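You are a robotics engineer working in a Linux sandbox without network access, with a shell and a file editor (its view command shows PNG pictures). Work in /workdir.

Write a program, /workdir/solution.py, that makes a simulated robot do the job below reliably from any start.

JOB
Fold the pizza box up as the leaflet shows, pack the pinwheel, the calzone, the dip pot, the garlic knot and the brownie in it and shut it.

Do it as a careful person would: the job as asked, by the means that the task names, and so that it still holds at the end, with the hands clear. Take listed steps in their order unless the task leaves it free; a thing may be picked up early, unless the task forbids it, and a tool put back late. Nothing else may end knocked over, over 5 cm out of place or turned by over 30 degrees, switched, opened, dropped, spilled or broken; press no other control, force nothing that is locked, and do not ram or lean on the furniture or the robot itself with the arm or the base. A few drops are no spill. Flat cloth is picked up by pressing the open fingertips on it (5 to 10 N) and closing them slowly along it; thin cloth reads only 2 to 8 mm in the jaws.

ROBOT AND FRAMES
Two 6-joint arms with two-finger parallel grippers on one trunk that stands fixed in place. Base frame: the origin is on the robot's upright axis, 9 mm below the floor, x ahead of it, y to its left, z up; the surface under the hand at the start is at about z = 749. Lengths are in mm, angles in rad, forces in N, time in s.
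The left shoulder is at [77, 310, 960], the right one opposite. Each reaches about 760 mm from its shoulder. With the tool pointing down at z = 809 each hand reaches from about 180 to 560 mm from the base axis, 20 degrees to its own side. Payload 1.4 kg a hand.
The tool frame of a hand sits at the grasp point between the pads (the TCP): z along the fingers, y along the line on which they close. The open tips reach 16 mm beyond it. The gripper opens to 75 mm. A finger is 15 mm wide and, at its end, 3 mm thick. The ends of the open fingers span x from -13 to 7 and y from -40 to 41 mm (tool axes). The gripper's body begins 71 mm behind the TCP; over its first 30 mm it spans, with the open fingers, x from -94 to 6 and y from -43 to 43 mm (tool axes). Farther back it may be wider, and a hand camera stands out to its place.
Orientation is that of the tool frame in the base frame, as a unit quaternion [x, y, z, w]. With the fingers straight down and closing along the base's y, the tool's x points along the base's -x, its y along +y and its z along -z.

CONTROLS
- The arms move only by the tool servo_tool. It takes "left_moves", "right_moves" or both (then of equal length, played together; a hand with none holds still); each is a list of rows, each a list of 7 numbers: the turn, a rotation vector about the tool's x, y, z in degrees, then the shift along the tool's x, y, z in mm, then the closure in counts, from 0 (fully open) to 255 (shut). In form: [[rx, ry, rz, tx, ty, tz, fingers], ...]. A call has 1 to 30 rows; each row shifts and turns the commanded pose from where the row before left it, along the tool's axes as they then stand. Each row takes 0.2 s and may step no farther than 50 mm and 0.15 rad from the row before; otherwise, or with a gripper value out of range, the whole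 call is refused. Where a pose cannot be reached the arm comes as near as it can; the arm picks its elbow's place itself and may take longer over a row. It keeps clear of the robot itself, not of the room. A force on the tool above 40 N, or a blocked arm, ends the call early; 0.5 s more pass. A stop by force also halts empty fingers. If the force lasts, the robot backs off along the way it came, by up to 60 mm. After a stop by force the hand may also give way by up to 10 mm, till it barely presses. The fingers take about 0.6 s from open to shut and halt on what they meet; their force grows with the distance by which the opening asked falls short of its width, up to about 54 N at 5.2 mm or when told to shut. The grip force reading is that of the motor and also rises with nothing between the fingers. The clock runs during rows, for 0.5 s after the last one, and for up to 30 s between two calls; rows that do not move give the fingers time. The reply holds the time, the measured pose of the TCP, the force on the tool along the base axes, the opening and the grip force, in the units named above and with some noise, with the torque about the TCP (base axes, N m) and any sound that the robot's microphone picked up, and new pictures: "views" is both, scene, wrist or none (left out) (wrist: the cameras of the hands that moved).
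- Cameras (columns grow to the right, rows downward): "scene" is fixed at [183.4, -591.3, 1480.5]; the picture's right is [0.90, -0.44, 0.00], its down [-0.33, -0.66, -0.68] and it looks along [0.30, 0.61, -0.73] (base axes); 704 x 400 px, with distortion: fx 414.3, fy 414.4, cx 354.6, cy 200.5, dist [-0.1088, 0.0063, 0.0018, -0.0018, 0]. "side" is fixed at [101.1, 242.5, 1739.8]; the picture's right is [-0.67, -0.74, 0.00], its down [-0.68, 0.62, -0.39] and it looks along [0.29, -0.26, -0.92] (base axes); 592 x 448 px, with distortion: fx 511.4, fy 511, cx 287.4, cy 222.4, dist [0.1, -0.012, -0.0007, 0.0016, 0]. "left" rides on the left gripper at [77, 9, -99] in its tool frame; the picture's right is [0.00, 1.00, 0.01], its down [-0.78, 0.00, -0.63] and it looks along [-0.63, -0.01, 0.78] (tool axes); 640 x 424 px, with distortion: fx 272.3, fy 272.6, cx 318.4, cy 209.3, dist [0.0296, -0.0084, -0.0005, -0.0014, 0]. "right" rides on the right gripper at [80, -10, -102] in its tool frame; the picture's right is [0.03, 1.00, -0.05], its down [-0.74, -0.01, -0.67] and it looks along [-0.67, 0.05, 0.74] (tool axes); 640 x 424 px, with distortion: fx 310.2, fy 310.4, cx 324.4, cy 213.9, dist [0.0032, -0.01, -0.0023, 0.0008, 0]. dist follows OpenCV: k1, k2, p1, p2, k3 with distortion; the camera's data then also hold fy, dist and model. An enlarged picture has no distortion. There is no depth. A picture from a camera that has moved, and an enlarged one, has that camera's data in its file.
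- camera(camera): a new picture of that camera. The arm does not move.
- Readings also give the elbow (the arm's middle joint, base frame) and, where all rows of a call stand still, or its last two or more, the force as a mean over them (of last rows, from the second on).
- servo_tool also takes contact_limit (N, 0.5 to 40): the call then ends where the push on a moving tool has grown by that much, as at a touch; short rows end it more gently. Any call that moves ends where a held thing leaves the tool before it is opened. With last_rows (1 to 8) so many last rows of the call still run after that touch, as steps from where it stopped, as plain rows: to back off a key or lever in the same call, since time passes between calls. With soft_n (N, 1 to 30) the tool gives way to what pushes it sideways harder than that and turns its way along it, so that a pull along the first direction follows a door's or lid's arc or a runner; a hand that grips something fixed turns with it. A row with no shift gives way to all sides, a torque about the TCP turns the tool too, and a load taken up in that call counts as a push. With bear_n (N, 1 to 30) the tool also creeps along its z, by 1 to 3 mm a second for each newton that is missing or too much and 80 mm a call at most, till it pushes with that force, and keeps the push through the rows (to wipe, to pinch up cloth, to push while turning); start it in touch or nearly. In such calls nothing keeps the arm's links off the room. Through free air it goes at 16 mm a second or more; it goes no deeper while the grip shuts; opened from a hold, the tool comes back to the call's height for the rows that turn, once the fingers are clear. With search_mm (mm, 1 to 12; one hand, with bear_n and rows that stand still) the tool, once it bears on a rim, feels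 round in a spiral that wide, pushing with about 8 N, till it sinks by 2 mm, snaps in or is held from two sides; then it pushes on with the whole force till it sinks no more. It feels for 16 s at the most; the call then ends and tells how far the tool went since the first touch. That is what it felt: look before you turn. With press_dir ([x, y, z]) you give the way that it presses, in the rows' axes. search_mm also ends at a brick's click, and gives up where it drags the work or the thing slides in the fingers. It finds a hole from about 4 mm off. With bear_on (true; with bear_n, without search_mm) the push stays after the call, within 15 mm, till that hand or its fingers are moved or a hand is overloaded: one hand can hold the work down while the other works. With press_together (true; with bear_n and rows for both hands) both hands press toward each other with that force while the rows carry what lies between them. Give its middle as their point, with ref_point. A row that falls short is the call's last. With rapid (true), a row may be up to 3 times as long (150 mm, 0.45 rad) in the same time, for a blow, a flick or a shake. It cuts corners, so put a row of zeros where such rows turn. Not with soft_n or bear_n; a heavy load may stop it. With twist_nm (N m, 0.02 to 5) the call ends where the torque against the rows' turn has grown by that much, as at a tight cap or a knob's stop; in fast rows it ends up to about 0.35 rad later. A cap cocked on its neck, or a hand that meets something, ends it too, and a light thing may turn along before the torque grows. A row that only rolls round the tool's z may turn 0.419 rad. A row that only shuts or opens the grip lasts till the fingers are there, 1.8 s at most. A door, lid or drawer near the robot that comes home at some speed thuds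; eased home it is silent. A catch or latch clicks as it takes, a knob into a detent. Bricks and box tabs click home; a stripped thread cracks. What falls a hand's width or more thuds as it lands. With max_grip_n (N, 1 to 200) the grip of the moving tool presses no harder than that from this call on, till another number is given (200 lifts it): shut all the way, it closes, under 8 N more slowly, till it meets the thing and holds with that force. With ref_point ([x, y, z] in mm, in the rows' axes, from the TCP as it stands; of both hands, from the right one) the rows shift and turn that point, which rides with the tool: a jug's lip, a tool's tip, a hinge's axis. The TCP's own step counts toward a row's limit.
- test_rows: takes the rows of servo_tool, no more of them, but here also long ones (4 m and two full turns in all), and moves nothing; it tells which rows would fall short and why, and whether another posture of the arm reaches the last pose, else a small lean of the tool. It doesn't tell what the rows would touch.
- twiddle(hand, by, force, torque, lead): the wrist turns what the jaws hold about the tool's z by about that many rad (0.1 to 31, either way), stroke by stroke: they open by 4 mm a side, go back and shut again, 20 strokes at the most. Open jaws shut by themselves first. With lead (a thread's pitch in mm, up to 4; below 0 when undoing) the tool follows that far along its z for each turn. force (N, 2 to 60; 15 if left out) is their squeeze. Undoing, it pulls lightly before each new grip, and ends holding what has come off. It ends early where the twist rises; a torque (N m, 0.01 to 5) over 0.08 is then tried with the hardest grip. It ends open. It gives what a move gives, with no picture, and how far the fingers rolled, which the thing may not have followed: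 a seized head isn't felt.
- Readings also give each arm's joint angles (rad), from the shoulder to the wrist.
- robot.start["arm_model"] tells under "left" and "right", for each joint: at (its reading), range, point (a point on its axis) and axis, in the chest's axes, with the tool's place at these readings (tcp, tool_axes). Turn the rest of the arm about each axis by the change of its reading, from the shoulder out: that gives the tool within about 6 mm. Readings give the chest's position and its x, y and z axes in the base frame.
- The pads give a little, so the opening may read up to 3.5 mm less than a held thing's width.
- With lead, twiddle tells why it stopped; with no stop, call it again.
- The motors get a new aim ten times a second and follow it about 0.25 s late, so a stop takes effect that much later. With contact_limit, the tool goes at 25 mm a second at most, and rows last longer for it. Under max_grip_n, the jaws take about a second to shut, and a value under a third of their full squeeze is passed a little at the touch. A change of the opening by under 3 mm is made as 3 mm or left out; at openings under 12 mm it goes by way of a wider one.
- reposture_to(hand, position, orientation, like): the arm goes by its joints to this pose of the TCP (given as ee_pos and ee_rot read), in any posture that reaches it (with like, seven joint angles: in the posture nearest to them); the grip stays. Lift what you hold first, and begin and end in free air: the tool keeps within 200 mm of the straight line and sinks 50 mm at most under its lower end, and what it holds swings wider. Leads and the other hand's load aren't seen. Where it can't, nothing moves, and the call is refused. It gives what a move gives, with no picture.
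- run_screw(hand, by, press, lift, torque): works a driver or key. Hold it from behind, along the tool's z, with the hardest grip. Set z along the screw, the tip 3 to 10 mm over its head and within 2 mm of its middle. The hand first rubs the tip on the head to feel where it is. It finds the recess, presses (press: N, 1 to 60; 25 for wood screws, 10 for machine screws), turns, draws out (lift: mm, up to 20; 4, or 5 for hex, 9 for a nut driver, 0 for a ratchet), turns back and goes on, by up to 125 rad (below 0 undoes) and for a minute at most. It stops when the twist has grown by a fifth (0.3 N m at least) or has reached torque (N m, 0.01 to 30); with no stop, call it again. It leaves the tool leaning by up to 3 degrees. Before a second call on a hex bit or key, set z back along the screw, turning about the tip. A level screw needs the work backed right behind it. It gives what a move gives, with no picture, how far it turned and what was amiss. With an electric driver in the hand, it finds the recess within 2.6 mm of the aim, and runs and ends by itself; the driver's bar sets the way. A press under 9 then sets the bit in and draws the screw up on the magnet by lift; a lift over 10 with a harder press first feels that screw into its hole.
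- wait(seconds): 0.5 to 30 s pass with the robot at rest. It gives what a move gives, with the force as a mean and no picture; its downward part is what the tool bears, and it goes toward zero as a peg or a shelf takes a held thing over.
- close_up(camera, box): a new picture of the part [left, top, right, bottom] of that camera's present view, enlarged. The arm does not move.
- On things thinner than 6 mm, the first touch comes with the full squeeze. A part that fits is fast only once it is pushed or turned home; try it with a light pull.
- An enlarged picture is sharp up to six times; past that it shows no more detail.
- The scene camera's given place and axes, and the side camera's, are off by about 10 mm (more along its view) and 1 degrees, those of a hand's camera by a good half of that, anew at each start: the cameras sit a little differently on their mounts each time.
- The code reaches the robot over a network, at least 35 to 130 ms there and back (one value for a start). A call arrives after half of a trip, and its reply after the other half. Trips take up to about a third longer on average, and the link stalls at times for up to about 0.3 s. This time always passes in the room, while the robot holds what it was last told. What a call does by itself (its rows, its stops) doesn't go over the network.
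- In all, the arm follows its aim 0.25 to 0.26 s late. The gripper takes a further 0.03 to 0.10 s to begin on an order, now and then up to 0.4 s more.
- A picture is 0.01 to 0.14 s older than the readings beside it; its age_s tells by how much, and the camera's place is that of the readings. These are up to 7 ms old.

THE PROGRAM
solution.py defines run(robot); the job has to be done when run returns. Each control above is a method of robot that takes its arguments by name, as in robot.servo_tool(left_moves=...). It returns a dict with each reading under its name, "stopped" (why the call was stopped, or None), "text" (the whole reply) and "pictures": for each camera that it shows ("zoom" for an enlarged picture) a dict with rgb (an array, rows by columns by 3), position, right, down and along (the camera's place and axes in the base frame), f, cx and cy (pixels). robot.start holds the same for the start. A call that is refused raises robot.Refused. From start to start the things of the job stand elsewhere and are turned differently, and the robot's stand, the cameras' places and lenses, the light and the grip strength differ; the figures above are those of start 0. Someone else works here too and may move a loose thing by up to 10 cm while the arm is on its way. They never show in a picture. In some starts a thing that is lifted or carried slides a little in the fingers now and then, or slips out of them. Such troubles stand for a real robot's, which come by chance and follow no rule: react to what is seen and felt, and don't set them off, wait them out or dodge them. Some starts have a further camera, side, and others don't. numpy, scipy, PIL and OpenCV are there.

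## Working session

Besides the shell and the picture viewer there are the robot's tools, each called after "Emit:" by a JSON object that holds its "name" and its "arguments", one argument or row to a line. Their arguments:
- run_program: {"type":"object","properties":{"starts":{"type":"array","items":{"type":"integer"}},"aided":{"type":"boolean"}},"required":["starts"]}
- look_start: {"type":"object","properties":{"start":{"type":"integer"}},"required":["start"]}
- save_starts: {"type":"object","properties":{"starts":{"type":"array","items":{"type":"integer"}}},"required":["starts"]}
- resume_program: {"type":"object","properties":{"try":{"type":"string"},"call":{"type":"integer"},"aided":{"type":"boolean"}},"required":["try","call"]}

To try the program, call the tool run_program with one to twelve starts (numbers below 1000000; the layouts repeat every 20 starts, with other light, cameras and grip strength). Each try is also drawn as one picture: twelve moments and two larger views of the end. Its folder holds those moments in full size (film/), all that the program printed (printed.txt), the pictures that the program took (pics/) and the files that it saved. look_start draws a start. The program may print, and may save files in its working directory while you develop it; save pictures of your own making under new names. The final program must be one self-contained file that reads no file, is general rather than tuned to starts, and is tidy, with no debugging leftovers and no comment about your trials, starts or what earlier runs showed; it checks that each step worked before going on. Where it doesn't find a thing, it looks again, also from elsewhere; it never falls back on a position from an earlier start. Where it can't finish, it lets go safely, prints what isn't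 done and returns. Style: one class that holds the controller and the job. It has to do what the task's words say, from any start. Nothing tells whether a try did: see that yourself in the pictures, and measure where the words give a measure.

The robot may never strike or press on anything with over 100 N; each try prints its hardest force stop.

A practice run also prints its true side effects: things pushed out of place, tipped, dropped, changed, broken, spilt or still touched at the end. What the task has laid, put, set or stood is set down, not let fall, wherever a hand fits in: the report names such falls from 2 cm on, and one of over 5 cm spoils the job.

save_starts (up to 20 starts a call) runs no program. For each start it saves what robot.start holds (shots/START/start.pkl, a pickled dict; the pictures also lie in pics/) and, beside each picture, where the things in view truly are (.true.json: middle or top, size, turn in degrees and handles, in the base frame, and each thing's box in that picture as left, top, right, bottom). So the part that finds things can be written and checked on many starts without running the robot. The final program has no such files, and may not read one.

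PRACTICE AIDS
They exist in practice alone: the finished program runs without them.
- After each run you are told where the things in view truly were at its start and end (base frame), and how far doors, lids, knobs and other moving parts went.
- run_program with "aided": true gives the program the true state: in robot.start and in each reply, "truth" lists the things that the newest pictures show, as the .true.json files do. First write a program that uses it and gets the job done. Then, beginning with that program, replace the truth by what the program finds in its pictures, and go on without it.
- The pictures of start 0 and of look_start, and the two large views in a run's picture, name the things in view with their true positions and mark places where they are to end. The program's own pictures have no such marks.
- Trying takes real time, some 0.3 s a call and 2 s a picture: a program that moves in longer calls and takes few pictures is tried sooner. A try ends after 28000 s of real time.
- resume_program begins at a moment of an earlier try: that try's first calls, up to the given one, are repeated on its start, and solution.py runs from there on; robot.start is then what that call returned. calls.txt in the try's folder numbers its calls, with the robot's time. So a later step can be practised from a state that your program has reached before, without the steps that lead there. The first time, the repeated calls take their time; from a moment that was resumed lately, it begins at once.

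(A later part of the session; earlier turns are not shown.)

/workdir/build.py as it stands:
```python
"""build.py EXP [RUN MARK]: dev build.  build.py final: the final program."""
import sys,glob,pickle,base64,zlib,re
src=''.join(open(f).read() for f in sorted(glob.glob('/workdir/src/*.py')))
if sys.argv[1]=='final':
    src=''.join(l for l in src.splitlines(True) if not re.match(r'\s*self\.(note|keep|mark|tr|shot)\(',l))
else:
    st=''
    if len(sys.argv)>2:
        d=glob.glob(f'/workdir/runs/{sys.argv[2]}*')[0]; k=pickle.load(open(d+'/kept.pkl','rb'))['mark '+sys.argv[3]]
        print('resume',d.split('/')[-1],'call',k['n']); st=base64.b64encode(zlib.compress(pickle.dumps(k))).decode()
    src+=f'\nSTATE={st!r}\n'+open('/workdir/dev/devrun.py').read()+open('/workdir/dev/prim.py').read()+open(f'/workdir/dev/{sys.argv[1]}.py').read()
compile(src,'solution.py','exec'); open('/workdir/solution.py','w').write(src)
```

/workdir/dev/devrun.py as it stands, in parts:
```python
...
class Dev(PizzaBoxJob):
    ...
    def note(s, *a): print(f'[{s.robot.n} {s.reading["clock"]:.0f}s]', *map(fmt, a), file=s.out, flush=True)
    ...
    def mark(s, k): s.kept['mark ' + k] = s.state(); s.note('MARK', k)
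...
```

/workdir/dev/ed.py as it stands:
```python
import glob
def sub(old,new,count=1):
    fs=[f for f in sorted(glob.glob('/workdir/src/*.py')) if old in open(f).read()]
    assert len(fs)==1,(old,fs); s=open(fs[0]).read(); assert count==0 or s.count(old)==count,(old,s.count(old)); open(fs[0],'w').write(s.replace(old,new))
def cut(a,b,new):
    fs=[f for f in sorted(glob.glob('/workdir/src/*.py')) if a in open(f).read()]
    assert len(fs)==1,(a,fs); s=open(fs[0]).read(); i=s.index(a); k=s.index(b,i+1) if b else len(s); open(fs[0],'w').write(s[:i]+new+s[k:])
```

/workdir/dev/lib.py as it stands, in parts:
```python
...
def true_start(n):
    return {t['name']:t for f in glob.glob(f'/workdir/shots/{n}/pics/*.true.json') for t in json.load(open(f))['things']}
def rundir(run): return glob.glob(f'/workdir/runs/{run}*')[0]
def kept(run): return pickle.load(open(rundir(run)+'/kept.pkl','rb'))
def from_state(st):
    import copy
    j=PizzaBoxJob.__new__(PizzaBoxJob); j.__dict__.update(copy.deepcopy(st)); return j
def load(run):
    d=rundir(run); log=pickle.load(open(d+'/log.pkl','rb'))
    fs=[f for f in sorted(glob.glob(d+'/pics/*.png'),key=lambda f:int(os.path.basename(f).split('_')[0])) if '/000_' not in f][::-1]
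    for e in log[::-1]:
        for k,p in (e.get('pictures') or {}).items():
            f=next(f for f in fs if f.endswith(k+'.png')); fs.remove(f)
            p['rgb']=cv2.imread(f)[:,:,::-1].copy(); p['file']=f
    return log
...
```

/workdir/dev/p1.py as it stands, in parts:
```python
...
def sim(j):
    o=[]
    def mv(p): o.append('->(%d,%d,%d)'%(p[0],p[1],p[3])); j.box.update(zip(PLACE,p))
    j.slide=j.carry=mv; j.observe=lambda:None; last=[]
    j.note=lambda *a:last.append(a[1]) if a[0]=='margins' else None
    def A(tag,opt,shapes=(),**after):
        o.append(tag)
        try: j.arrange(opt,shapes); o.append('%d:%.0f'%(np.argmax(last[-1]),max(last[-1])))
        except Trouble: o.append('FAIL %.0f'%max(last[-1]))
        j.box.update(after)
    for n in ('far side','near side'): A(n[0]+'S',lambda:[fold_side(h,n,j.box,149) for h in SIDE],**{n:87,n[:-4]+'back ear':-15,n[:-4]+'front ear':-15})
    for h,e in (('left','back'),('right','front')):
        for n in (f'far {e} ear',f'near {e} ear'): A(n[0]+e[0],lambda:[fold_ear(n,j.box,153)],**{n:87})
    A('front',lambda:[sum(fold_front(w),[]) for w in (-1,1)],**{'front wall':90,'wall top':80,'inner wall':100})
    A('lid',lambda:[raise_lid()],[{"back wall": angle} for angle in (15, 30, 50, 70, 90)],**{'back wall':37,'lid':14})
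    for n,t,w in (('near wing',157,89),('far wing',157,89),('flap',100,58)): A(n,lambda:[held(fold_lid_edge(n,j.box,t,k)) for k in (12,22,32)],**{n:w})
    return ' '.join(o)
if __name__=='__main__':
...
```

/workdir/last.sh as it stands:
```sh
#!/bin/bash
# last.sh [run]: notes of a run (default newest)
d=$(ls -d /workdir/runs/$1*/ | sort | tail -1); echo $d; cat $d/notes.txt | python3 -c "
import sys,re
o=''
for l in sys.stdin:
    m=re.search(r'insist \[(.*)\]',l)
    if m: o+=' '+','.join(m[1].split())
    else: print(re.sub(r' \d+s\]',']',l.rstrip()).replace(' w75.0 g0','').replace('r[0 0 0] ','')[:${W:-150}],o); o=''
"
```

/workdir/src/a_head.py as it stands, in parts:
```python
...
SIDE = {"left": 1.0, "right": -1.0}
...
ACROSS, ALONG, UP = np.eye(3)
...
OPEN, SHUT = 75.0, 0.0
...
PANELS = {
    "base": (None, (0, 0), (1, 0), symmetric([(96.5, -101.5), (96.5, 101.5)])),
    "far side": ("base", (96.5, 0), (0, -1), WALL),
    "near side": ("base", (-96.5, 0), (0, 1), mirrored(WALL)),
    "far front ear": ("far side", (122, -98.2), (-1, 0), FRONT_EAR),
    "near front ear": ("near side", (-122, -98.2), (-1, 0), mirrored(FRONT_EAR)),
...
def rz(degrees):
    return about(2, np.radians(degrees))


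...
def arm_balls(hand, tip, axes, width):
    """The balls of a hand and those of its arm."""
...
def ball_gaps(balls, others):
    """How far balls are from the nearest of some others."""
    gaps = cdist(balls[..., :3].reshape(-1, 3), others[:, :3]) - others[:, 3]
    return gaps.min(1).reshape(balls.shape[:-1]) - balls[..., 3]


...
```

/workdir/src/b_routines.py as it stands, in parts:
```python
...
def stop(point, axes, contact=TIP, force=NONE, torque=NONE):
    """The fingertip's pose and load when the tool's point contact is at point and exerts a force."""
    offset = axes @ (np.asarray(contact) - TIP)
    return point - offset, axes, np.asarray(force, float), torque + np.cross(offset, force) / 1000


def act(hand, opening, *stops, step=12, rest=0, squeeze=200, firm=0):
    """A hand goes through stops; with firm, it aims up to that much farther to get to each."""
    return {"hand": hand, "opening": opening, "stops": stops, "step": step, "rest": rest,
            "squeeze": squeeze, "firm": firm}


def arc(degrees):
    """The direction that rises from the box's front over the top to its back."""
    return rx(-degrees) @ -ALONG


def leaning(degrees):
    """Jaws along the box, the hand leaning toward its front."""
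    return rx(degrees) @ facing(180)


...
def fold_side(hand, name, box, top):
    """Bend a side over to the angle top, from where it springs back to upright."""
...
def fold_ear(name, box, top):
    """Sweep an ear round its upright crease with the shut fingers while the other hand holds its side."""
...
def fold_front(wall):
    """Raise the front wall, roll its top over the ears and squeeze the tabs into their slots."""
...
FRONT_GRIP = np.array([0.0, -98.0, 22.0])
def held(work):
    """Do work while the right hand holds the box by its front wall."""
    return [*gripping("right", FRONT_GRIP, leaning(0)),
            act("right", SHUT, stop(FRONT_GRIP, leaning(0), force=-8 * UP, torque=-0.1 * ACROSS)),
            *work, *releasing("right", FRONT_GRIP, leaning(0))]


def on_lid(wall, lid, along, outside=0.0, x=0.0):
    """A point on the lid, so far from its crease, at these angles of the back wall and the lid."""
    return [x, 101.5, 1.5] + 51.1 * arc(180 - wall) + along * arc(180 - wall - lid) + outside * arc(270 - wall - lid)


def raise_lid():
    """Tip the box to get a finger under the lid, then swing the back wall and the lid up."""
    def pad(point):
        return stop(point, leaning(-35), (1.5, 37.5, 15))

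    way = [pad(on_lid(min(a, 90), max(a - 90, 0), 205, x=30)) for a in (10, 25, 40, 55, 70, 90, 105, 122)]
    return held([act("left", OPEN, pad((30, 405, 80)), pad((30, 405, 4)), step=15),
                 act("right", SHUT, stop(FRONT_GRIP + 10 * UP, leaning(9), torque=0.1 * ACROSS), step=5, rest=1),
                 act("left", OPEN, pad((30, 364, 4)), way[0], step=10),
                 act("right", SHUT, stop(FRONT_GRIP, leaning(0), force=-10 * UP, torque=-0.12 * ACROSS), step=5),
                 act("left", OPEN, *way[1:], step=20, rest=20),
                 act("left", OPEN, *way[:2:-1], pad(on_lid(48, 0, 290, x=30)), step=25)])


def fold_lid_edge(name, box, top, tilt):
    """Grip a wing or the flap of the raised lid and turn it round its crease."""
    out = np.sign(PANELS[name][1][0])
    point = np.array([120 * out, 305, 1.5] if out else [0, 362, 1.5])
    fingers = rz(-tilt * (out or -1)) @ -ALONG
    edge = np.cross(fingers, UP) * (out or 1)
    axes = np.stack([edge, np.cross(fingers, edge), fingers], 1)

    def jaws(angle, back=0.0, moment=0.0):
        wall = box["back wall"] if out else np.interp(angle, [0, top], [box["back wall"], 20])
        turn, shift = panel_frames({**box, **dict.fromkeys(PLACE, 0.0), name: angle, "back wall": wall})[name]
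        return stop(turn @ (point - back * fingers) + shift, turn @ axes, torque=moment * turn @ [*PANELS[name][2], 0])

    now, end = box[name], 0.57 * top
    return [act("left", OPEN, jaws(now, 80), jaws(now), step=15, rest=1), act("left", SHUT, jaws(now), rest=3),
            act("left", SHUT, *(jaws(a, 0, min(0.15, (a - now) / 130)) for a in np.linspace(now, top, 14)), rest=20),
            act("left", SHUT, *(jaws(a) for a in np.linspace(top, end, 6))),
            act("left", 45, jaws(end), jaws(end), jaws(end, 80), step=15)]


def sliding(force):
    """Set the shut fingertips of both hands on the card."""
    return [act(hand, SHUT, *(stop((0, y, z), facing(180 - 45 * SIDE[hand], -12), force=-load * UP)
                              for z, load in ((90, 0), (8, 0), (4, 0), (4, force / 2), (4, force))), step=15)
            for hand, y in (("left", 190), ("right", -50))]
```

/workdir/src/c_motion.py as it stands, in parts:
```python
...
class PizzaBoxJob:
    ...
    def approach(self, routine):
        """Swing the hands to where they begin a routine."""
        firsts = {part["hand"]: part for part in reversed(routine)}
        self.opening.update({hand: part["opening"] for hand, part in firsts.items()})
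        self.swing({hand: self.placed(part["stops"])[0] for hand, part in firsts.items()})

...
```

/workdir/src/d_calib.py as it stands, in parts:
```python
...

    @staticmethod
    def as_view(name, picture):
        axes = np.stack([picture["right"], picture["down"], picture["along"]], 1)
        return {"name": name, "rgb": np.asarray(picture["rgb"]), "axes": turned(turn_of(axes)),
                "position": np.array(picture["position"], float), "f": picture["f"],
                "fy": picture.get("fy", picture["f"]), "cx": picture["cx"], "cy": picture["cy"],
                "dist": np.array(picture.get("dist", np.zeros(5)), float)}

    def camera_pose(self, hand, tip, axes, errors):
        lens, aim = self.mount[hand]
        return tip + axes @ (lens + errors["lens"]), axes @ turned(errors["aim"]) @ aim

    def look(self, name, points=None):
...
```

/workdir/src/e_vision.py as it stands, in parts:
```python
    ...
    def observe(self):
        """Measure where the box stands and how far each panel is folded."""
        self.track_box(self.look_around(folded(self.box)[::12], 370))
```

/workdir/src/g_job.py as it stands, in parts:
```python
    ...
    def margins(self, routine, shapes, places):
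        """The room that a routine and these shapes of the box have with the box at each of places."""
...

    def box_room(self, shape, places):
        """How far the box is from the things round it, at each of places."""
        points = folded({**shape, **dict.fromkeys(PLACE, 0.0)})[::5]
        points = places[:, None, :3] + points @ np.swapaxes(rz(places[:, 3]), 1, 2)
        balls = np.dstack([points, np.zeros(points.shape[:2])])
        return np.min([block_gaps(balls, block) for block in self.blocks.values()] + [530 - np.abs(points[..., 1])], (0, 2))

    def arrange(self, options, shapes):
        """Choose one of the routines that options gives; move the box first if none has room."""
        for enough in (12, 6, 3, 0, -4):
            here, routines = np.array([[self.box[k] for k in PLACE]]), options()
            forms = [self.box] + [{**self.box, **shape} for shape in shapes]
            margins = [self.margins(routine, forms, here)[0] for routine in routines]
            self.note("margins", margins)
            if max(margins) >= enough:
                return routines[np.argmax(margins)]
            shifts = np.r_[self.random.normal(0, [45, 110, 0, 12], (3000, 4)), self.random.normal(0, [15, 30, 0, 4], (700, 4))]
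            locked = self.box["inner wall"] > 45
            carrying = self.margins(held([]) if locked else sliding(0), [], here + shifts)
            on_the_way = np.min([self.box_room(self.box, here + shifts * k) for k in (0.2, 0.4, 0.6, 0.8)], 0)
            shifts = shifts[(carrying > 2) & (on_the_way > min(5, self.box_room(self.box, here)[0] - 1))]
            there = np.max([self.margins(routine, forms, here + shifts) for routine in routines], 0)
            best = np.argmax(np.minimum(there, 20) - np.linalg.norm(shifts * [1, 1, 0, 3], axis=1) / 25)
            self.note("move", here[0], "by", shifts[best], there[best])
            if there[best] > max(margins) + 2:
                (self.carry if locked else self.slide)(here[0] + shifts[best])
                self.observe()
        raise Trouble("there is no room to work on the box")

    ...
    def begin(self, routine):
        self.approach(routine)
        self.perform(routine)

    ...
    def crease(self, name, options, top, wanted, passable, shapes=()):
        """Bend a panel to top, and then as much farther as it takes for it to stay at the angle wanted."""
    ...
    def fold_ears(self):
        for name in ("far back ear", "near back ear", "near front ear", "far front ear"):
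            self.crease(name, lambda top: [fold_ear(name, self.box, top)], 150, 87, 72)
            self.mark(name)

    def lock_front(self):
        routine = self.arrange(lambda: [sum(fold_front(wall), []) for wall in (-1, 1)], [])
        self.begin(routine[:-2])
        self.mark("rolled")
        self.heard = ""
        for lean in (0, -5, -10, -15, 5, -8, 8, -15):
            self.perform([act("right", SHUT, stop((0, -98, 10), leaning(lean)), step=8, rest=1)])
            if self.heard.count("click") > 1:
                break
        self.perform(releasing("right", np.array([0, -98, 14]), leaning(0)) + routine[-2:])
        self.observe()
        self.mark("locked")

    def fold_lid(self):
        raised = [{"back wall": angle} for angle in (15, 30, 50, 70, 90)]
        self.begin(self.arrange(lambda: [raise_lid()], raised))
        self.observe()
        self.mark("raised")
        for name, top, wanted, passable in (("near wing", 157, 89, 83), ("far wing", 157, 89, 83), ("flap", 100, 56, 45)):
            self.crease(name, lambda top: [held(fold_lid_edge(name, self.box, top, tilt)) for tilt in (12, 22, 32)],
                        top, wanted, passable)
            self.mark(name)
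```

View /tmp/m.png

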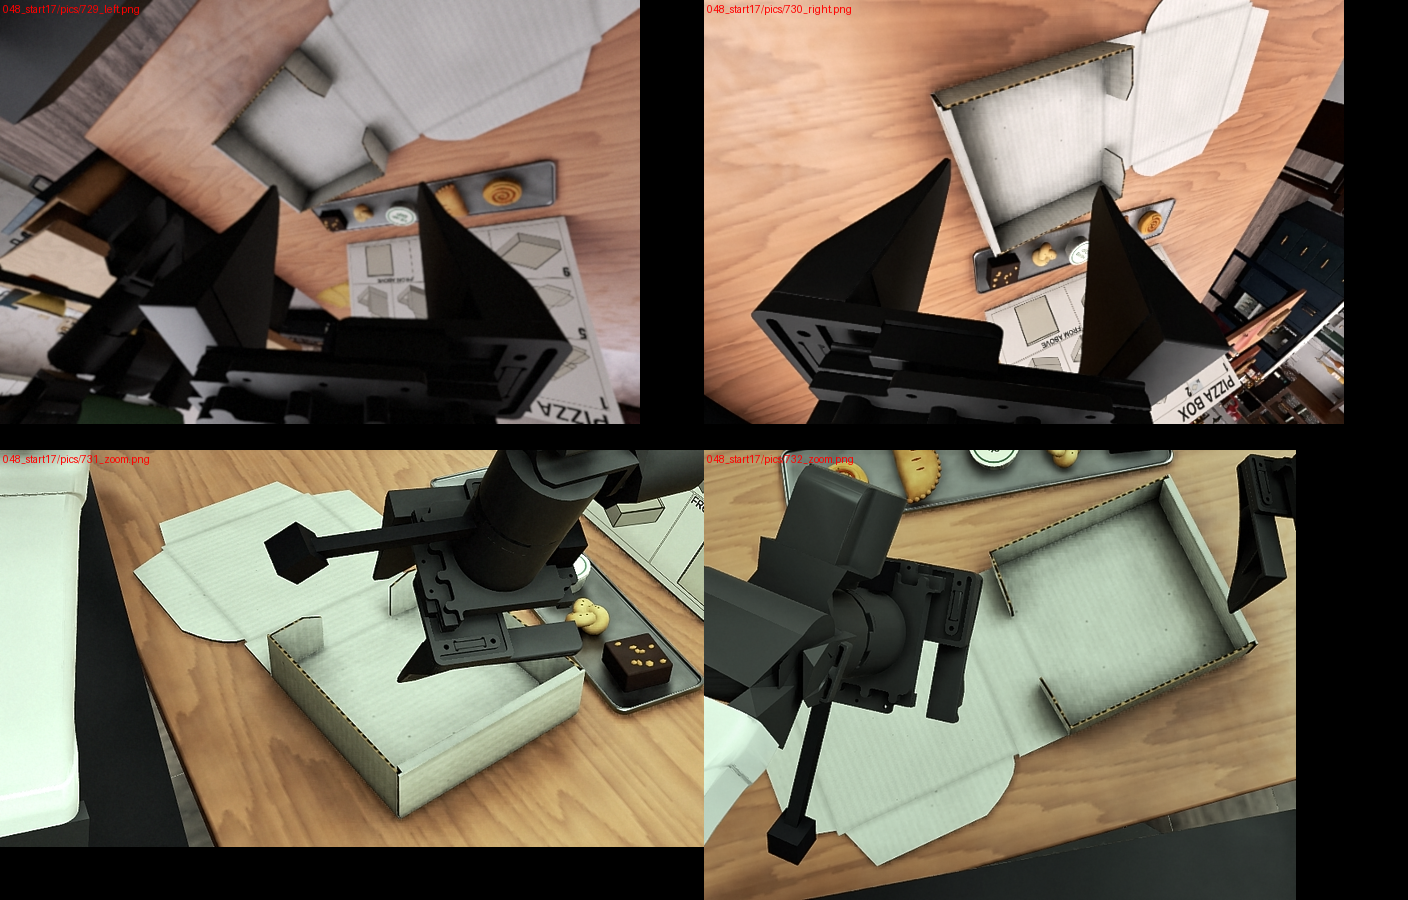

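```bash
cd /workdir && cat > /tmp/e.py <<'EOF'
exec(open('/workdir/dev/ed.py').read())
sub('''    def box_room(self, shape, places):''','''    @staticmethod
    def crowding(routine, places):
        """How near the arms come to each other in a routine, with the box at each of places."""
        turns, balls, gaps = rz(places[:, 3]), {}, [np.full(len(places), 99.0)]
        for part in [*openers(routine).values(), *routine]:
            for tip, axes, *_ in part["stops"][::-1][::1 + len(part["stops"]) // 6]:
                balls[part["hand"]] = arm_balls(part["hand"], places[:, :3] + turns @ tip, turns @ axes, part["opening"])
                if len(balls) == 2:
                    gaps.append([ball_gaps(*pair).min() for pair in zip(*balls.values())])
        return np.min(gaps, 0)

    def box_room(self, shape, places):''')
sub('''def arc(degrees):''','''def openers(routine):
    """For each hand in a routine its first act, cut down to the first stop."""
    return {part["hand"]: {**part, "stops": part["stops"][:1]} for part in reversed(routine)}


def arc(degrees):''')
sub('''        firsts = {part["hand"]: part for part in reversed(routine)}
''','''        firsts = openers(routine)
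''')
sub('''def sliding(force):''','''def shut_lid(box):
    """Swing the lid over, push its flap in behind the front wall and press it home."""
    def tip(point, lean, push=0.0, press=0.0):
        return stop(point, leaning(lean), force=push * ALONG - press * UP)

    def on_flap(gap, bend, push=0.0, outside=3.0):
        return tip(on_lid(90, 90 - gap, 192.9) + 27 * arc(gap - bend) + outside * arc(90 + gap - bend), 40, push)

    wall, lid, flap = box["back wall"], box["lid"], box["flap"]
    rise = [tip(on_lid(a, lid, 190 - a * 2 / 3, 3, max(80 - a * 4 / 3, 0)), np.clip(a + lid - 132, -65, -45))
            for a in np.linspace(wall - 7, 90, 5)]
    behind = [tip(on_lid(wall, lid, 290, 50, 60) + 60 * UP, -60), tip(on_lid(wall, lid, 260, 50, 60), -65),
              tip(on_lid(wall, lid, 170, 45, 50), -65)]
    tuck = [part for bend, push in ((70, 2), (82, 4), (94, 5.5), (105, 6.5))
            for part in (act("right", SHUT, on_flap(17, bend, push), step=4),
                         act("left", SHUT, tip((0, 108, 35), -10, -0.7 * push)))]
    return [act("right", SHUT, tip((0, -135, 90), 20), tip((0, -120, 40), 45), tip((0, -105, 40), 45)),
            act("left", SHUT, *behind, *rise, step=18),
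            act("left", SHUT, *(tip(on_lid(90, a, 130, 3), -45, -1) for a in np.linspace(lid + 8, 68, 7))),
            act("right", SHUT, tip((0, -150, 50), 45), tip((0, -150, 145), 40), on_flap(26, flap, outside=15), step=15),
            act("right", SHUT, on_flap(26, flap), on_flap(17, flap), step=6),
            act("left", SHUT, tip((0, 20, 130), -45), tip((0, 125, 80), -10), tip((0, 120, 35), -10),
                tip((0, 108, 35), -10), step=15),
            *tuck, act("right", SHUT, on_flap(10, 103, 6.5), step=4, rest=1),
            act("right", SHUT, tip((-5, -92, 62), 40), step=6),
            act("left", SHUT, tip((0, 112, 35), -10), tip((0, 125, 60), -10), tip((0, 110, 100), -20),
                tip((0, -20, 100), -35), tip((0, -20, 74), -35), step=15),
            act("right", SHUT, tip((0, -130, 80), 40), tip((0, -200, 120), 30), step=20),
            act("left", SHUT, *(tip((0, -22, z), -35, 0, press) for z, press in ((64, 1), (55, 2), (53, 5), (53, 8))),
                step=5, rest=10),
            act("left", SHUT, tip((0, -22, 55), -35), tip((0, 0, 130), -30), step=15)]


def sliding(force):''')
EOF
python3 /tmp/e.py; cat > dev/p2.py <<'EOF'
exec(open('/workdir/dev/lib.py').read())
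np.set_printoptions(precision=0)
j=from_state(kept('048')['mark locked']); P=np.array([[x,y,744,a] for x,y,a in ((390,-85,14),(330,-100,0),(330,0,-10),(380,-180,5))])
b={**j.box,'back wall':37,'lid':14}; f=dict.fromkeys(j.box,0.)
R={**{n+h:fold_side(h,n,f,147) for h in SIDE for n in('far side','near side')},**{n:fold_ear(n,f,153) for n in PANELS if 'ear' in n.split()},**{'front%d'%w:sum(fold_front(w),[]) for w in(-1,1)},'raise':raise_lid(),
 **{n+str(k):held(fold_lid_edge(n,b,t,k)) for n,t in(('near wing',157),('far wing',157),('flap',100)) for k in (12,32)},'shut':shut_lid({**b,'flap':58}),'slide':sliding(10)}
for k,r in R.items(): print(k,j.crowding(r,P),j.margins(r,[],P))
r=R['shut']; print([int(j.crowding(r[:k],P[:1])[0]) for k in range(2,len(r))])
EOF
python3 dev/p2.py; python3 - <<'EOF'
exec(open('/workdir/dev/lib.py').read())
for n in range(20):
    T=true_start(n); t=[k for k in T if 'tray' in k]
    print(n,[ (k[:3],int(T[k]['centre'][0]),int(T[k]['centre'][1]),int(T[k].get('yaw',0))) for k in ('calzone','brownie','garlic knot')+tuple(t) if k in T])
print(list(T))
EOF
```

```text
far sideleft [4. 4. 4. 4.] [-37. -37. -23. -37.]
near sideleft [-11. -12.  -1.  -6.] [ 16. -20. -18. -36.]
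far sideright [4. 4. 4. 4.] [-22.  35.  41. -11.]
near sideright [  4.   0. -12.   4.] [ 26. -20. -30.  11.]
far front ear [35. 35. 35. 35.] [ 9. 55. 59. 13.]
near front ear [35. 35. 35. 35.] [ 32.   6. -14.   1.]
far back ear [35. 35. 35. 35.] [12. 54. 51. 19.]
near back ear [35. 35. 35. 35.] [ 29.   6. -12.  39.]
front-1 [36. 39. 39. 32.] [26. 18.  4. 23.]
front1 [19. 19.  3. 19.] [  8.  23.  39. -37.]
raise [-16. -16. -16. -16.] [ 16.  -4. -85. -36.]
near wing12 [99. 99. 99. 99.] [ 20. -46. -69.   6.]
near wing32 [99. 99. 99. 99.] [  9.  -5. -79.   9.]
far wing12 [99. 99. 99. 99.] [-23. -80. -79. -54.]
far wing32 [99. 99. 99. 99.] [ -89. -100. -117. -101.]
flap12 [99. 99. 99. 99.] [ -1.  21. -23. -33.]
flap32 [99. 99. 99. 99.] [43. 57. 48. 27.]
shut [69. 69. 69. 69.] [ 12. -21. -58.  10.]
slide [76. 86. 71. 76.] [67. 65. 43. 64.]
[99, 99, 99, 99, 99, 99, 99, 99, 99, 99, 99, 99, 99, 99, 99, 68, 68, 68]
0 [('cal', 562, 102, -93), ('bro', 578, -53, 168), ('gar', 577, -154, -28)]
1 [('cal', 573, 32, -120), ('bro', 584, -114, -158), ('gar', 559, -190, 51)]
2 [('cal', 542, 135, -107), ('bro', 568, -94, 126), ('gar', 565, -23, 177)]
3 [('cal', 555, 29, 27), ('bro', 556, -121, 123), ('gar', 532, -184, 153)]
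4 [('cal', 559, -47, -98), ('bro', 565, -312, -118), ('gar', 561, -227, -171)]
5 [('cal', 544, 102, 160), ('bro', 557, 39, 166), ('gar', 526, -40, 19)]
6 [('cal', 522, 191, 177), ('bro', 524, 278, -74), ('gar', 558, 48, -120)]
7 [('cal', 612, 118, 172), ('bro', 594, 47, 64), ('gar', 599, -34, -100)]
8 [('cal', 550, 113, -36), ('bro', 537, 229, -3), ('gar', 513, -22, -26)]
9 [('cal', 565, 13, 128), ('bro', 553, -143, 127), ('gar', 534, -223, 0)]
10 [('cal', 637, 119, -124), ('bro', 594, 212, -63), ('gar', 662, -129, 130)]
11 [('cal', 628, -80, -29), ('bro', 611, -204, 30), ('gar', 596, -296, -2)]
12 [('cal', 533, -18, 150), ('bro', 545, 72, -62), ('gar', 445, -217, 126)]
13 [('cal', 580, 199, 164), ('bro', 560, 283, 170), ('gar', 633, 52, -48)]
14 [('cal', 557, 18, -113), ('bro', 540, -224, 77), ('gar', 525, -136, 51)]
15 [('cal', 557, 51, -141), ('bro', 505, -160, -36), ('gar', 546, -86, 139)]
16 [('cal', 598, -105, 167), ('bro', 553, 109, 108), ('gar', 563, 47, 42)]
17 [('cal', 586, 101, -172), ('bro', 587, -131, 176), ('gar', 577, -58, 151)]
18 [('cal', 582, 59, -97), ('bro', 593, -118, 112), ('gar', 595, -198, -100)]
19 [('cal', 538, 80, -42), ('bro', 510, 176, 97), ('gar', 511, -106, -92)]
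['pizza box', 'pinwheel', 'pizza box inside', 'calzone', 'dip pot', 'garlic knot', 'brownie', 'pizza box front wall', 'pizza box right side', 'pizza box wall top', 'pizza box right front ear', 'pizza box left side', 'pizza box back wall', 'pizza box inner wall', 'pizza box left front ear', 'pizza box right back ear']
```

```bash
cd /workdir && cat > /tmp/e.py <<'EOF'
exec(open('/workdir/dev/ed.py').read())
cut('def raise_lid():','def fold_lid_edge','''def raise_lid(box, x):
    """Tip the box to get a finger under the lid, then swing the back wall and the lid up."""
    def pad(point, opening=OPEN):
        return stop(point, leaning(-35), (1.5, opening / 2, 15))

    def swung(angles, opening):
        return [pad(on_lid(min(a, 90), max(a - 90, 0), 205, x=x), opening) for a in angles]

    if box["back wall"] + box["lid"] < 8:
        work = [act("left", OPEN, pad((x, 405, 80)), pad((x, 405, 4)), step=15),
                act("right", SHUT, stop(FRONT_GRIP + 10 * UP, leaning(9), torque=0.1 * ACROSS), step=5, rest=1),
                act("left", OPEN, pad((x, 364, 4)), *swung([10], OPEN), step=10),
                act("right", SHUT, stop(FRONT_GRIP, leaning(0), force=-10 * UP, torque=-0.12 * ACROSS), step=5)]
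    else:
        work = [act("left", OPEN, pad((x, 470, 80)), pad((x, 470, 8)), pad((x, 364, 8)), step=15)]
    return held([*work, act("left", OPEN, *swung([25, 40, 55], OPEN), step=20),
                 act("left", 40, *swung([70, 90, 105, 118], 40), step=20, rest=20),
                 act("left", 40, *swung([105, 90, 70, 55], 40), pad(on_lid(48, 0, 290, x=x), 40), step=25)])


''')
cut('''            margins = [self.margins(routine, forms, here)[0]''','''            self.note("margins"''','''            margins = [min(self.margins(routine, forms, here)[0], self.crowding(routine, here)[0]) for routine in routines]
''')
cut('''            there = np.max([self.margins(routine, forms''','''            self.note("move"''','''            there = np.array([self.margins(routine, forms, here + shifts) for routine in routines])
            effort = np.linalg.norm(shifts * [1, 1, 0, 3], axis=1) / 25
            few = np.argsort(effort - np.minimum(there.max(0), 20))[:150]
            shifts, effort = shifts[few], effort[few]
            there = np.minimum(there[:, few], [self.crowding(routine, here + shifts) for routine in routines]).max(0)
            best = np.argmax(np.minimum(there, 20) - effort)
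''')
sub('''        return np.min(gaps, 0)

    def box_room''','''        return np.min(gaps, 0) + 9

    def box_room''')
sub('for enough in (12, 6, 3, 0, -4):','for enough in (8, 5, 3, 0, -4):')
sub('''        self.begin(self.arrange(lambda: [raise_lid()], raised))
        self.observe()
''','''        self.crease("back wall", lambda _: [raise_lid(self.box, x) for x in (30, -30)], 90, 30, 22, raised)
''')
sub('''    def lock_front(self):
''','''    def lock_front(self):
        if self.box["inner wall"] > 45:
            return
''')
sub("lambda top: [fold_ear(name, self.box, top)], 150,","lambda top: [fold_ear(name, self.box, top)], 153,")
EOF
python3 /tmp/e.py; cat >> src/g_job.py <<'EOF'

    def shut(self):
        upright = [{"back wall": 90, "lid": angle} for angle in (0, 45)]
        self.begin(self.arrange(lambda: [shut_lid(self.box)], upright))
        self.observe()
        self.mark("shut")
EOF
sed -i 's/raise_lid(),/raise_lid(j.box,30),/' dev/p2.py; sed -i 's/lambda:\[raise_lid()\]/lambda:[raise_lid(j.box,x) for x in (30,-30)]/' dev/p1.py; sed -i "s/^    return ' '.join(o)/    A('shut',lambda:[shut_lid(j.box)])\n    return ' '.join(o)/" dev/p1.py; python3 dev/p2.py | grep raise; python3 dev/p1.py 045_start17
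echo 'def experiment(j):
    j.fold_sides(); j.fold_ears(); j.lock_front(); j.fold_lid(); j.shut()' > dev/x7.py; python3 build.py x7 048 locked
```

```text
raise [35. 35. 35. 35.] [ 23.  -2. -85. -36.]
045_start17 fS 1:13 nS ->(380,-94,14) 1:13 fb 0:21 nb 0:12 ff 0:12 nf 0:27 front 0:26 lid 0:13 near wing 0:20 far wing ->(376,-97,20) 0:23 flap 2:9 shut ->(362,-96,13) 0:21 18s
resume 048_start17 call 663
```

Emit:
{"name": "resume_program", "arguments": {
  "try": "048_start17",
  "call": 663,
  "aided": true
}}

```text
start 17: the program ran to its end; ended at 967 s after 248 calls; force stops 0; side effects: none; picture: runs/049_start17/film.png
truly, at the start (base frame, mm): pizza box middle [318.0, -88.0, 743.0], turned 9.0 degrees; pinwheel middle [575.0, 180.0, 755.0], turned -11.0 degrees; pizza box inside top [318.0, -87.0, 744.0], turned 9.0 degrees; calzone middle [586.0, 101.0, 757.0], turned -172.0 degrees; dip pot middle [591.0, 16.0, 756.0], turned -133.0 degrees; garlic knot middle [577.0, -58.0, 757.0], turned 151.0 degrees; brownie middle [587.0, -131.0, 757.0], turned 176.0 degrees; pizza box front wall middle [338.0, -214.0, 743.0], turned to -0.0 degrees (shut 90.0, open 0.0); pizza box left side middle [197.0, -108.0, 743.0], turned to 0.0 degrees (shut 90.0, open 0.0); pizza box wall top middle [343.0, -243.0, 743.0], turned to -0.0 degrees (shut 90.0, open 0.0); pizza box left front ear middle [218.0, -234.0, 743.0], turned to -0.0 degrees (shut 90.0, open 0.0); pizza box right side middle [439.0, -69.0, 743.0], turned to 0.0 degrees (shut 90.0, open 0.0); pizza box inner wall middle [347.0, -271.0, 743.0], turned to 0.0 degrees (shut 90.0, open 0.0); pizza box back wall middle [298.0, 37.0, 743.0], turned to -0.0 degrees (shut 90.0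, open 0.0); pizza box right front ear middle [459.0, -195.0, 743.0], turned to -0.0 degrees (shut 90.0, open 0.0); pizza box lid middle [278.0, 158.0, 743.0], turned to 0.0 degrees (shut 90.0, open 0.0)
truly, at the end (base frame, mm): pizza box middle [370.0, -171.0, 743.0], turned 2.0 degrees; pinwheel middle [575.0, 180.0, 755.0], turned -11.0 degrees; pizza box inside top [370.0, -170.0, 744.0], turned 2.0 degrees; calzone middle [586.0, 101.0, 757.0], turned -172.0 degrees; dip pot middle [591.0, 16.0, 756.0], turned -133.0 degrees; garlic knot middle [577.0, -58.0, 757.0], turned 151.0 degrees; brownie middle [587.0, -131.0, 757.0], turned 176.0 degrees; pizza box lid flap middle [369.0, -116.0, 980.0], turned to 35.0 degrees (shut 90.0, open 0.0); pizza box lid middle [367.0, -69.0, 876.0], turned to 55.1 degrees (shut 90.0, open 0.0); pizza box left lid wing middle [275.0, -92.0, 873.0], turned to 88.5 degrees (shut 90.0, open 0.0); pizza box right lid wing middle [460.0, -87.0, 873.0], turned to 89.7 degrees (shut 90.0, open 0.0); pizza box left side middle [273.0, -174.0, 769.0], turned to 89.5 degrees (shut 90.0, open 0.0); pizza box left front ear middle [306.0, -272.0, 769.0], turned to 89.6 degrees (shut 90.0, open 0.0); pizza box left back ear middle [299.0, -74.0, 769.0], turned to 87.0 degrees (shut 90.0, open 0.0); pizza box back wall middle [367.0, -54.0, 764.0], turned to 53.0 degrees (shut 90.0, open 0.0); pizza box wall top middle [373.0, -270.0, 795.0], turned to 81.0 degrees (shut 90.0, open 0.0)
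truly, parts that move: pizza box front wall turns from 90 (shut) to 0 (open) degrees: -0 at the start, -0.1 to 90.6 on the way, 89.5 at the end; pizza box left side turns from 90 (shut) to 0 (open) degrees: 0 at the start, 0 to 144.1 on the way, 89.5 at the end; pizza box wall top turns from 90 (shut) to 0 (open) degrees: -0 at the start, -0.1 to 98.5 on the way, 81 at the end; pizza box left front ear turns from 90 (shut) to 0 (open) degrees: -0 at the start, -22.3 to 152.2 on the way, 89.6 at the end; pizza box right side turns from 90 (shut) to 0 (open) degrees: 0 at the start, 0 to 90.7 on the way, 89.1 at the end; pizza box inner wall turns from 90 (shut) to 0 (open) degrees: 0 at the start, 0 to 104.2 on the way, 98.1 at the end; pizza box back wall turns from 90 (shut) to 0 (open) degrees: -0 at the start, -1.5 to 90.5 on the way, 53 at the end; pizza box right front ear turns from 90 (shut) to 0 (open) degrees: -0 at the start, -12.7 to 149.4 on the way, 89.6 at the end
```

```bash
cd /workdir && W=120 ./last.sh | grep -v "w8.7\|w39\|w55"
```

```text
/workdir/runs/049_start17/
[663] MARK far side 
[663] MARK near side 
[663] MARK far back ear 
[663] MARK near back ear 
[663] MARK near front ear 
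[663] MARK far front ear 
[663] margins [19.2, 8.35] 
[673] L [29 373 25] e[-1 -1 0] r[0 1 0] | 
[677] L [33 327 63] e[3 4 -5] | lid=1 Y=-97 
[679] R [-4 -99 21] e[-4 -1 -1] w8.5 g52 | lid=7 X=400 TILT=1 
[681] L [32 220 230] e[2 2 -3] | lid=14 flap=2 
[685] L [32 -7 244] e[2 4 -1] w40.0 g0 | lid=26 
[687] L [33 309 261] e[3 -4 -5] r[0 0 1] w40.0 g0 | lid=10 
[697] seen | nbe=85 bw=34 
[697] MARK raised 
[697] margins [-11.1, -12.4, -14.0] 
[697] move [403.8 -98.6 743.9  13.3] by [  46.9 -139.4    0.    -3.4] 16.1 
[715] seen | 
[715] margins [10.3, -1.88, -4.93] 
[727] L [-117 259 128] e[3 1 -2] | 
[729] L [-117 258 130] e[3 -1 -1] w2.0 g50 | 
[733] L [-68 251 138] e[-2 0 -1] r[0 -3 -3] w2.2 g50 | lid=8 nw=152 flap=-21 
[735] L [-92 240 148] e[0 0 -3] r[0 1 1] w2.0 g51 | lid=9 nw=91 flap=-9 
[737] L [-92 284 213] e[1 -4 -3] w44.5 g0 | nw=89 
[747] seen | bw=32 
[747] MARK near wing 
[747] margins [-36.4, -55.0, -85.7] 
[747] move [ 452.1 -241.2  743.9    9.8] by [-3.4  3.   0.   4.5] 21.4 
[765] seen | 
[765] margins [16.0, -47.8, -80.0] 
[775] L [122 265 126] e[2 2 0] w74.6 g0 | 
[777] L [122 264 122] e[2 2 -3] w2.0 g51 | 
[781] L [67 258 132] e[0 2 -2] r[-1 2 1] w2.0 g51 | lid=13 fw=154 flap=-20 
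[783] L [93 244 148] e[1 0 1] r[0 -1 -1] w2.0 g52 | lid=10 fw=90 flap=-9 
[785] L [92 290 204] e[0 -5 -6] r[0 0 -1] w44.5 g0 | 
[795] seen | bw=30 
[795] MARK far wing 
[795] margins [-89.7, -55.8, -16.1] 
[795] move [ 451.5 -242.6  743.9   12.8] by [-14.7  17.3   0.   -6. ] 23.7 
[813] seen | 
[813] margins [-77.3, -16.0, 24.4] 
[823] L [3 312 153] e[3 1 -2] w74.6 g0 | 
[825] L [4 312 154] e[4 1 -2] w2.0 g50 | 
[829] L [6 308 125] e[6 -1 2] r[0 -1 -1] w2.0 g51 | lid=10 flap=99 
[831] L [0 311 142] e[0 1 -2] r[1 0 0] w2.0 g51 | flap=58 
[833] L [-39 311 207] e[3 0 -4] w44.5 g0 | flap=56 
[843] seen | bw=23 lid=9 
[843] MARK flap 
[843] margins [-59.4] 
[843] move [ 434.3 -231.3  743.9    5.9] by [-60.4  58.5   0.   -3.2] 21.6 
[861] seen | 
[861] margins [20.8] 
[865] R [-3 -107 38] e[-3 -2 -2] r[0 1 0] w0.0 g38 | 
[869] L [3 86 182] e[3 0 0] w0.0 g40 | lid=18 X=373 Y=-179 YAW=4 
[871] L [4 -18 109] e[4 0 5] r[-1 0 0] w0.0 g39 | lid=65 
[873] R [-2 -104 133] e[-2 -2 -3] r[0 1 0] w0.0 g38 | Y=-181 
[875] R [0 -104 95] e[0 2 1] w0.0 g38 | lid=73 Y=-177 
[877] L [6 108 33] e[6 0 -2] w0.0 g39 | nbe=90 fbe=90 bw=90 
[879] R [-2 -99 93] e[-2 3 4] r[1 1 0] w0.0 g39 | flap=58 Y=-172 
[881] L [5 109 33] e[5 1 -2] w0.0 g39 | flap=60 
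[883] R [-3 -93 90] e[-3 4 4] r[1 1 0] w0.0 g38 | flap=75 
[885] L [5 109 33] e[5 1 -2] r[0 0 1] w0.0 g39 | 
[887] R [-5 -89 85] e[-5 3 2] r[1 1 0] w0.0 g38 | flap=81 X=371 YAW=2 
[889] L [5 109 33] e[5 1 -2] w0.0 g40 | 
[891] R [-6 -87 85] e[-6 0 3] r[1 2 -1] w0.0 g39 | bw=87 flap=79 
[893] L [4 112 33] e[4 4 -2] r[1 0 1] w0.0 g39 | 
[895] R [-5 -86 85] e[-5 4 26] r[3 2 -2] w0.0 g38 | flap=78 
[897] R [-6 -91 81] e[-1 1 19] r[2 2 -2] w0.0 g38 | flap=74 Y=-174 
[899] L [4 -18 75] e[4 2 1] w0.0 g39 | lid=87 flap=55 Y=-171 
[901] R [1 -198 117] e[1 2 -3] r[1 0 0] w0.0 g39 | lid=85 
[903] L [6 -25 63] e[6 -3 10] r[-1 -1 0] w0.0 g40 | lid=88 flap=16 
[905] L [1 -3 123] e[1 -3 -7] w0.0 g40 | lid=65 flap=35 
[911] seen | nbe=87 bw=53 lid=55 
[911] MARK shut 
[911] real 487.0 cpu 28.2 
```

View /workdir/runs/049_start17/film.png

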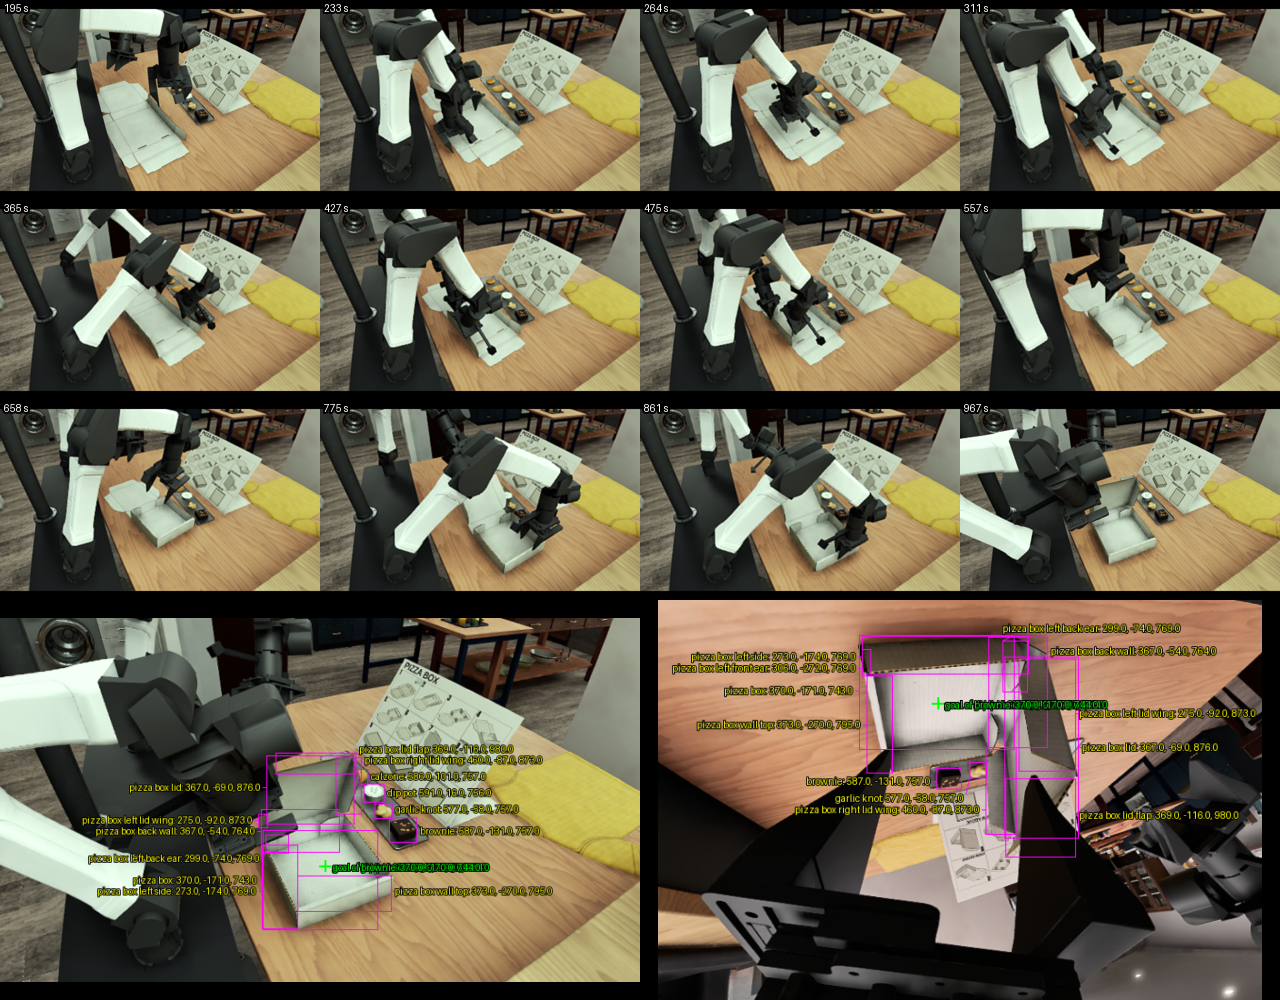

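```bash
cd /workdir && cat > dev/tl2.py <<'EOF'
exec(open('/workdir/dev/lib.py').read())
log=pickle.load(open(rundir(sys.argv[1])+'/log.pkl','rb'))
for e in log:
    if int(sys.argv[2])<=e['n']<=int(sys.argv[3]) and e.get('truth'):
        T={t['name'][10:]:t for t in e['truth'] if t['name'].startswith('pizza')}
        print(e['n'],T['']['centre'] if '' in T else '',{k:T[k]['now'] for k in sys.argv[4:] if k in T},np.int32(e['right_contact_force']),np.int32(e['left_contact_force']))
EOF
python3 dev/tl2.py 049 861 905 'back wall' lid 'lid flap' 'left lid wing' 'right lid wing' | sed "s/[':]//g; s/left lid wing/lw/; s/right lid wing/rw/"; W=130 ./last.sh 043 | head -30
```

```text
/workdir/runs/043_start7/
[547] eased C[ -9.3 -90.6  60.9] tilt[-0.9 40.4] F[ 0.5 -0.7 -1. ] w0.0 g38 hh186 T 360 -137 740 yaw 12   ffe=-67.0 nbe=89.4 fbe=8 
[549] above C[  9.5 -16.8 100.1] tilt[  2.  -35.1] F[-1.2 -1.8 -3. ] w0.0 g37 hh84 T 360 -137 740 yaw 12   fs=88.6 ffe=-67.0 nbe=8 
[551] on C[  8.6 -17.   77.3] tilt[  1.9 -35.3] F[-1.6 -3.1 -2.3] w0.0 g37 hh76 T 360 -137 740 yaw 12   ns=90.3 fs=88.6 ffe=-67.0? 
[553] right off C[  8.6 -17.3  77.4] tilt[  2.  -35.4] F[-1.6 -2.8 -2.1] w0.0 g37 hh185 T 360 -137 740 yaw 12   ns=90.3 fs=88.6 ff 
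[553] MARK on 
[555] press C[  9.8 -21.2  69.5] tilt[  2.1 -36. ] F[-1.6 -2.6 -2.7] w0.0 g37 hh182 T 361 -138 740 yaw 12   ns=90.3 fs=88.6 ffe=-6 
[557] press C[  9.5 -21.6  60. ] tilt[  1.8 -36. ] F[-1.6 -2.5 -3.9] w0.0 g37 hh184 T 361 -138 740 yaw 12   ns=90.3 fs=89.0 ffe=-6 
[559] press C[  6.9 -18.2  49.5] tilt[  0.9 -34.8] F[-1.9 -0.9 -5.8] w0.0 g37 hh191 T 358 -136 740 yaw 12   ns=90.2 fs=89.6 ffe=-6 
[561] press C[  7.2 -17.3  49.5] tilt[  1.  -34.5] F[-1.8  0.8 -7.1] w0.0 g37 hh192 T 358 -136 740 yaw 12   ns=90.2 fs=89.6 ffe=-6 
[563] MARK home 
[566] off C[  0.9 149.1 200.9] tilt[  2.1 -35.4] F[-1.5  5.1  5.7] w0.0 g37 hh354 T 358 -135 740 yaw 12   ns=90.2? fs=89.6? nfe=89 
[569]  hh354 T 358 -135 740 yaw 12   ns=90.2? fs=89.6? nfe=89.6 ffe=-68.3 nbe=89.5 fbe=89.7 front=89.5 wt=78.1 iw=100.9 bw=87.6 li Traceback (most recent call last):
  File "/workdir/dev/tl2.py", line 6, in <module>
    print(e['n'],T['']['centre'] if '' in T else '',{k:T[k]['now'] for k in sys.argv[4:] if k in T},np.int32(e['right_contact_force']),np.int32(e['left_contact_force']))
                                                                                                             ~^^^^^^^^^^^^^^^^^^^^^^^
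KeyError: 'right_contact_force'
```

```bash
cd /workdir && sed -i "s/and e.get('truth'):/and e.get('truth') and e['call']=='servo_tool':/" dev/tl2.py; python3 dev/tl2.py 049 861 905 'back wall' lid 'lid flap' 'left lid wing' 'right lid wing' | sed "s/[':]//g; s/left lid wing/lw/; s/right lid wing/rw/"; W=420 ./last.sh 042 | sed 's/ns=.*bw=/bw=/; s/w0.0 g3. hh[0-9]* //' | head -30 | cut -c1-170
```

```text
863 [375.0, -176.0, 743.0] {lid flap 56.4, rw 89.9} [-6  2  0] [-1 -1  0]
865 [375.0, -176.0, 743.0] {lid flap 56.4} [ 6 -3 -2] [-1 -1  1]
867 [373.0, -179.0, 743.0] {lid 17.7, lid flap 56.3, lw 88.6, rw 89.8} [ 5 -3 -3] [-9  5 -1]
869 [373.0, -179.0, 743.0] {lid 18.4, lid flap 56.3, lw 88.6, rw 89.8} [ 5 -4 -2] [-9  6 -1]
871 [373.0, -179.0, 743.0] {lid 65.2, lid flap 56.3, lw 88.6, rw 89.8} [ 6 -3 -1] [-8 10  2]
873 [374.0, -181.0, 743.0] {lid 64.6, lid flap 56.3, lw 88.6, rw 89.8} [ 7 -4  0] [-8 10  0]
875 [373.0, -177.0, 743.0] {lid 72.6, lid flap 57.0, lw 88.6, rw 89.8} [0 0 3] [-9  9  0]
877 [373.0, -177.0, 743.0] {back wall 90.5, lid flap 57.0} [0 0 3] [-8  8  1]
879 [372.0, -172.0, 743.0] {back wall 89.9, lid flap 58.2} [ 0 -1  3] [-8  8  0]
881 [372.0, -172.0, 743.0] {back wall 90.0, lid flap 59.6} [ 0 -2  3] [ 4 -2 -1]
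883 [372.0, -172.0, 743.0] {back wall 90.0, lid flap 74.9} [ 1 -3  2] [ 3  0 -1]
885 [372.0, -172.0, 743.0] {back wall 90.0, lid flap 75.1} [ 0 -3  4] [ 9 -4  0]
887 [371.0, -172.0, 743.0] {back wall 89.6, lid flap 81.2} [ 2 -5  3] [ 9 -3  0]
889 [371.0, -172.0, 743.0] {back wall 89.6, lid flap 81.1} [ 2 -5  3] [7 0 0]
891 [371.0, -172.0, 743.0] {back wall 87.3, lid flap 78.7} [  4 -10   0] [6 1 0]
893 [371.0, -172.0, 743.0] {back wall 87.1, lid flap 78.6} [ 4 -9  0] [ 7  0 -1]
895 [371.0, -172.0, 743.0] {back wall 86.4, lid flap 77.5} [-2 -8 15] [6 1 0]
897 [372.0, -174.0, 743.0] {back wall 87.5, lid flap 74.5} [ 2 -4 11] [ 6  0 -2]
899 [371.0, -171.0, 743.0] {lid 86.6, lid flap 55.4, rw 89.7} [ 0 -1  3] [1 0 3]
901 [371.0, -171.0, 743.0] {lid 84.7, lid flap 55.3, lw 88.5, rw 89.7} [ 1  1 -2] [2 0 3]
903 [371.0, -171.0, 743.0] {lid 87.8, lid flap 16.2, lw 88.5, rw 89.7} [ 0  1 -4] [ 0  2 12]
905 [370.0, -171.0, 743.0] {lid 65.4, lid flap 34.9, lw 88.5, rw 89.7} [ 1  1 -3] [-4  3 -4]
/workdir/runs/042_start7/
[526] took C[  -3.2 -104.4   95.5] tilt[-0.9 40.4] F[ 0.1  1.  -4.1] T 364 -141 740 yaw 13   bw=90.5? lid=70.8 nw=88.3 fw=89.2 flap=61.6 
[530] back C[  7.8 112.8  34.1] tilt[  1.2 -10.2] F[-1.7 -0.4 -3.1] T 364 -141 740 yaw 13   bw=90.5 lid=70.8 nw=88.3? fw=89.2 flap=61.6 
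[530] MARK took 
[532] push C[ -4.  -98.6  94.2] tilt[-0.7 41.6] F[ 1.2  3.5 -2.9] T 362 -136 740 yaw 13   bw=90.3 lid=71.1 nw=88.3? fw=89.2 flap=63.2 
[532] [  7.9 110.   35.9] 
[534] push C[ -6.  -93.3  91. ] tilt[-1.5 41.7] F[ 0.4  5.5 -5.3] T 361 -136 740 yaw 13   bw=90.1 lid=70.8 nw=88.3? fw=89.2 flap=76.6 
[534] [  7.8 109.1  36.1] 
[536] push C[ -7.4 -87.3  88.3] tilt[-2.  41.8] F[ 0.9  6.2 -4.1] T 360 -137 740 yaw 12   bw=90.0 lid=73.4 nw=88.3? fw=89.2 flap=86.4 
[536] [  7.8 108.8  36.3] 
[538] push C[ -5.7 -85.3  88.2] tilt[-1.1 41.5] F[ 0.6  8.5 -5.3] T 360 -137 740 yaw 12   bw=90.0 lid=77.2 nw=88.3? fw=89.2 flap=83.3 
[538] [  7.8 108.6  36.4] 
[540] MARK pushed 
[542] down C[ -9.9 -85.7  64.3] tilt[-2.  41.9] F[ 0.6  7.4 -5.6] T 360 -137 740 yaw 12   bw=89.7 lid=78.9 nw=88.3? fw=89.2? flap=97.3 
[544] MARK tucked 
```

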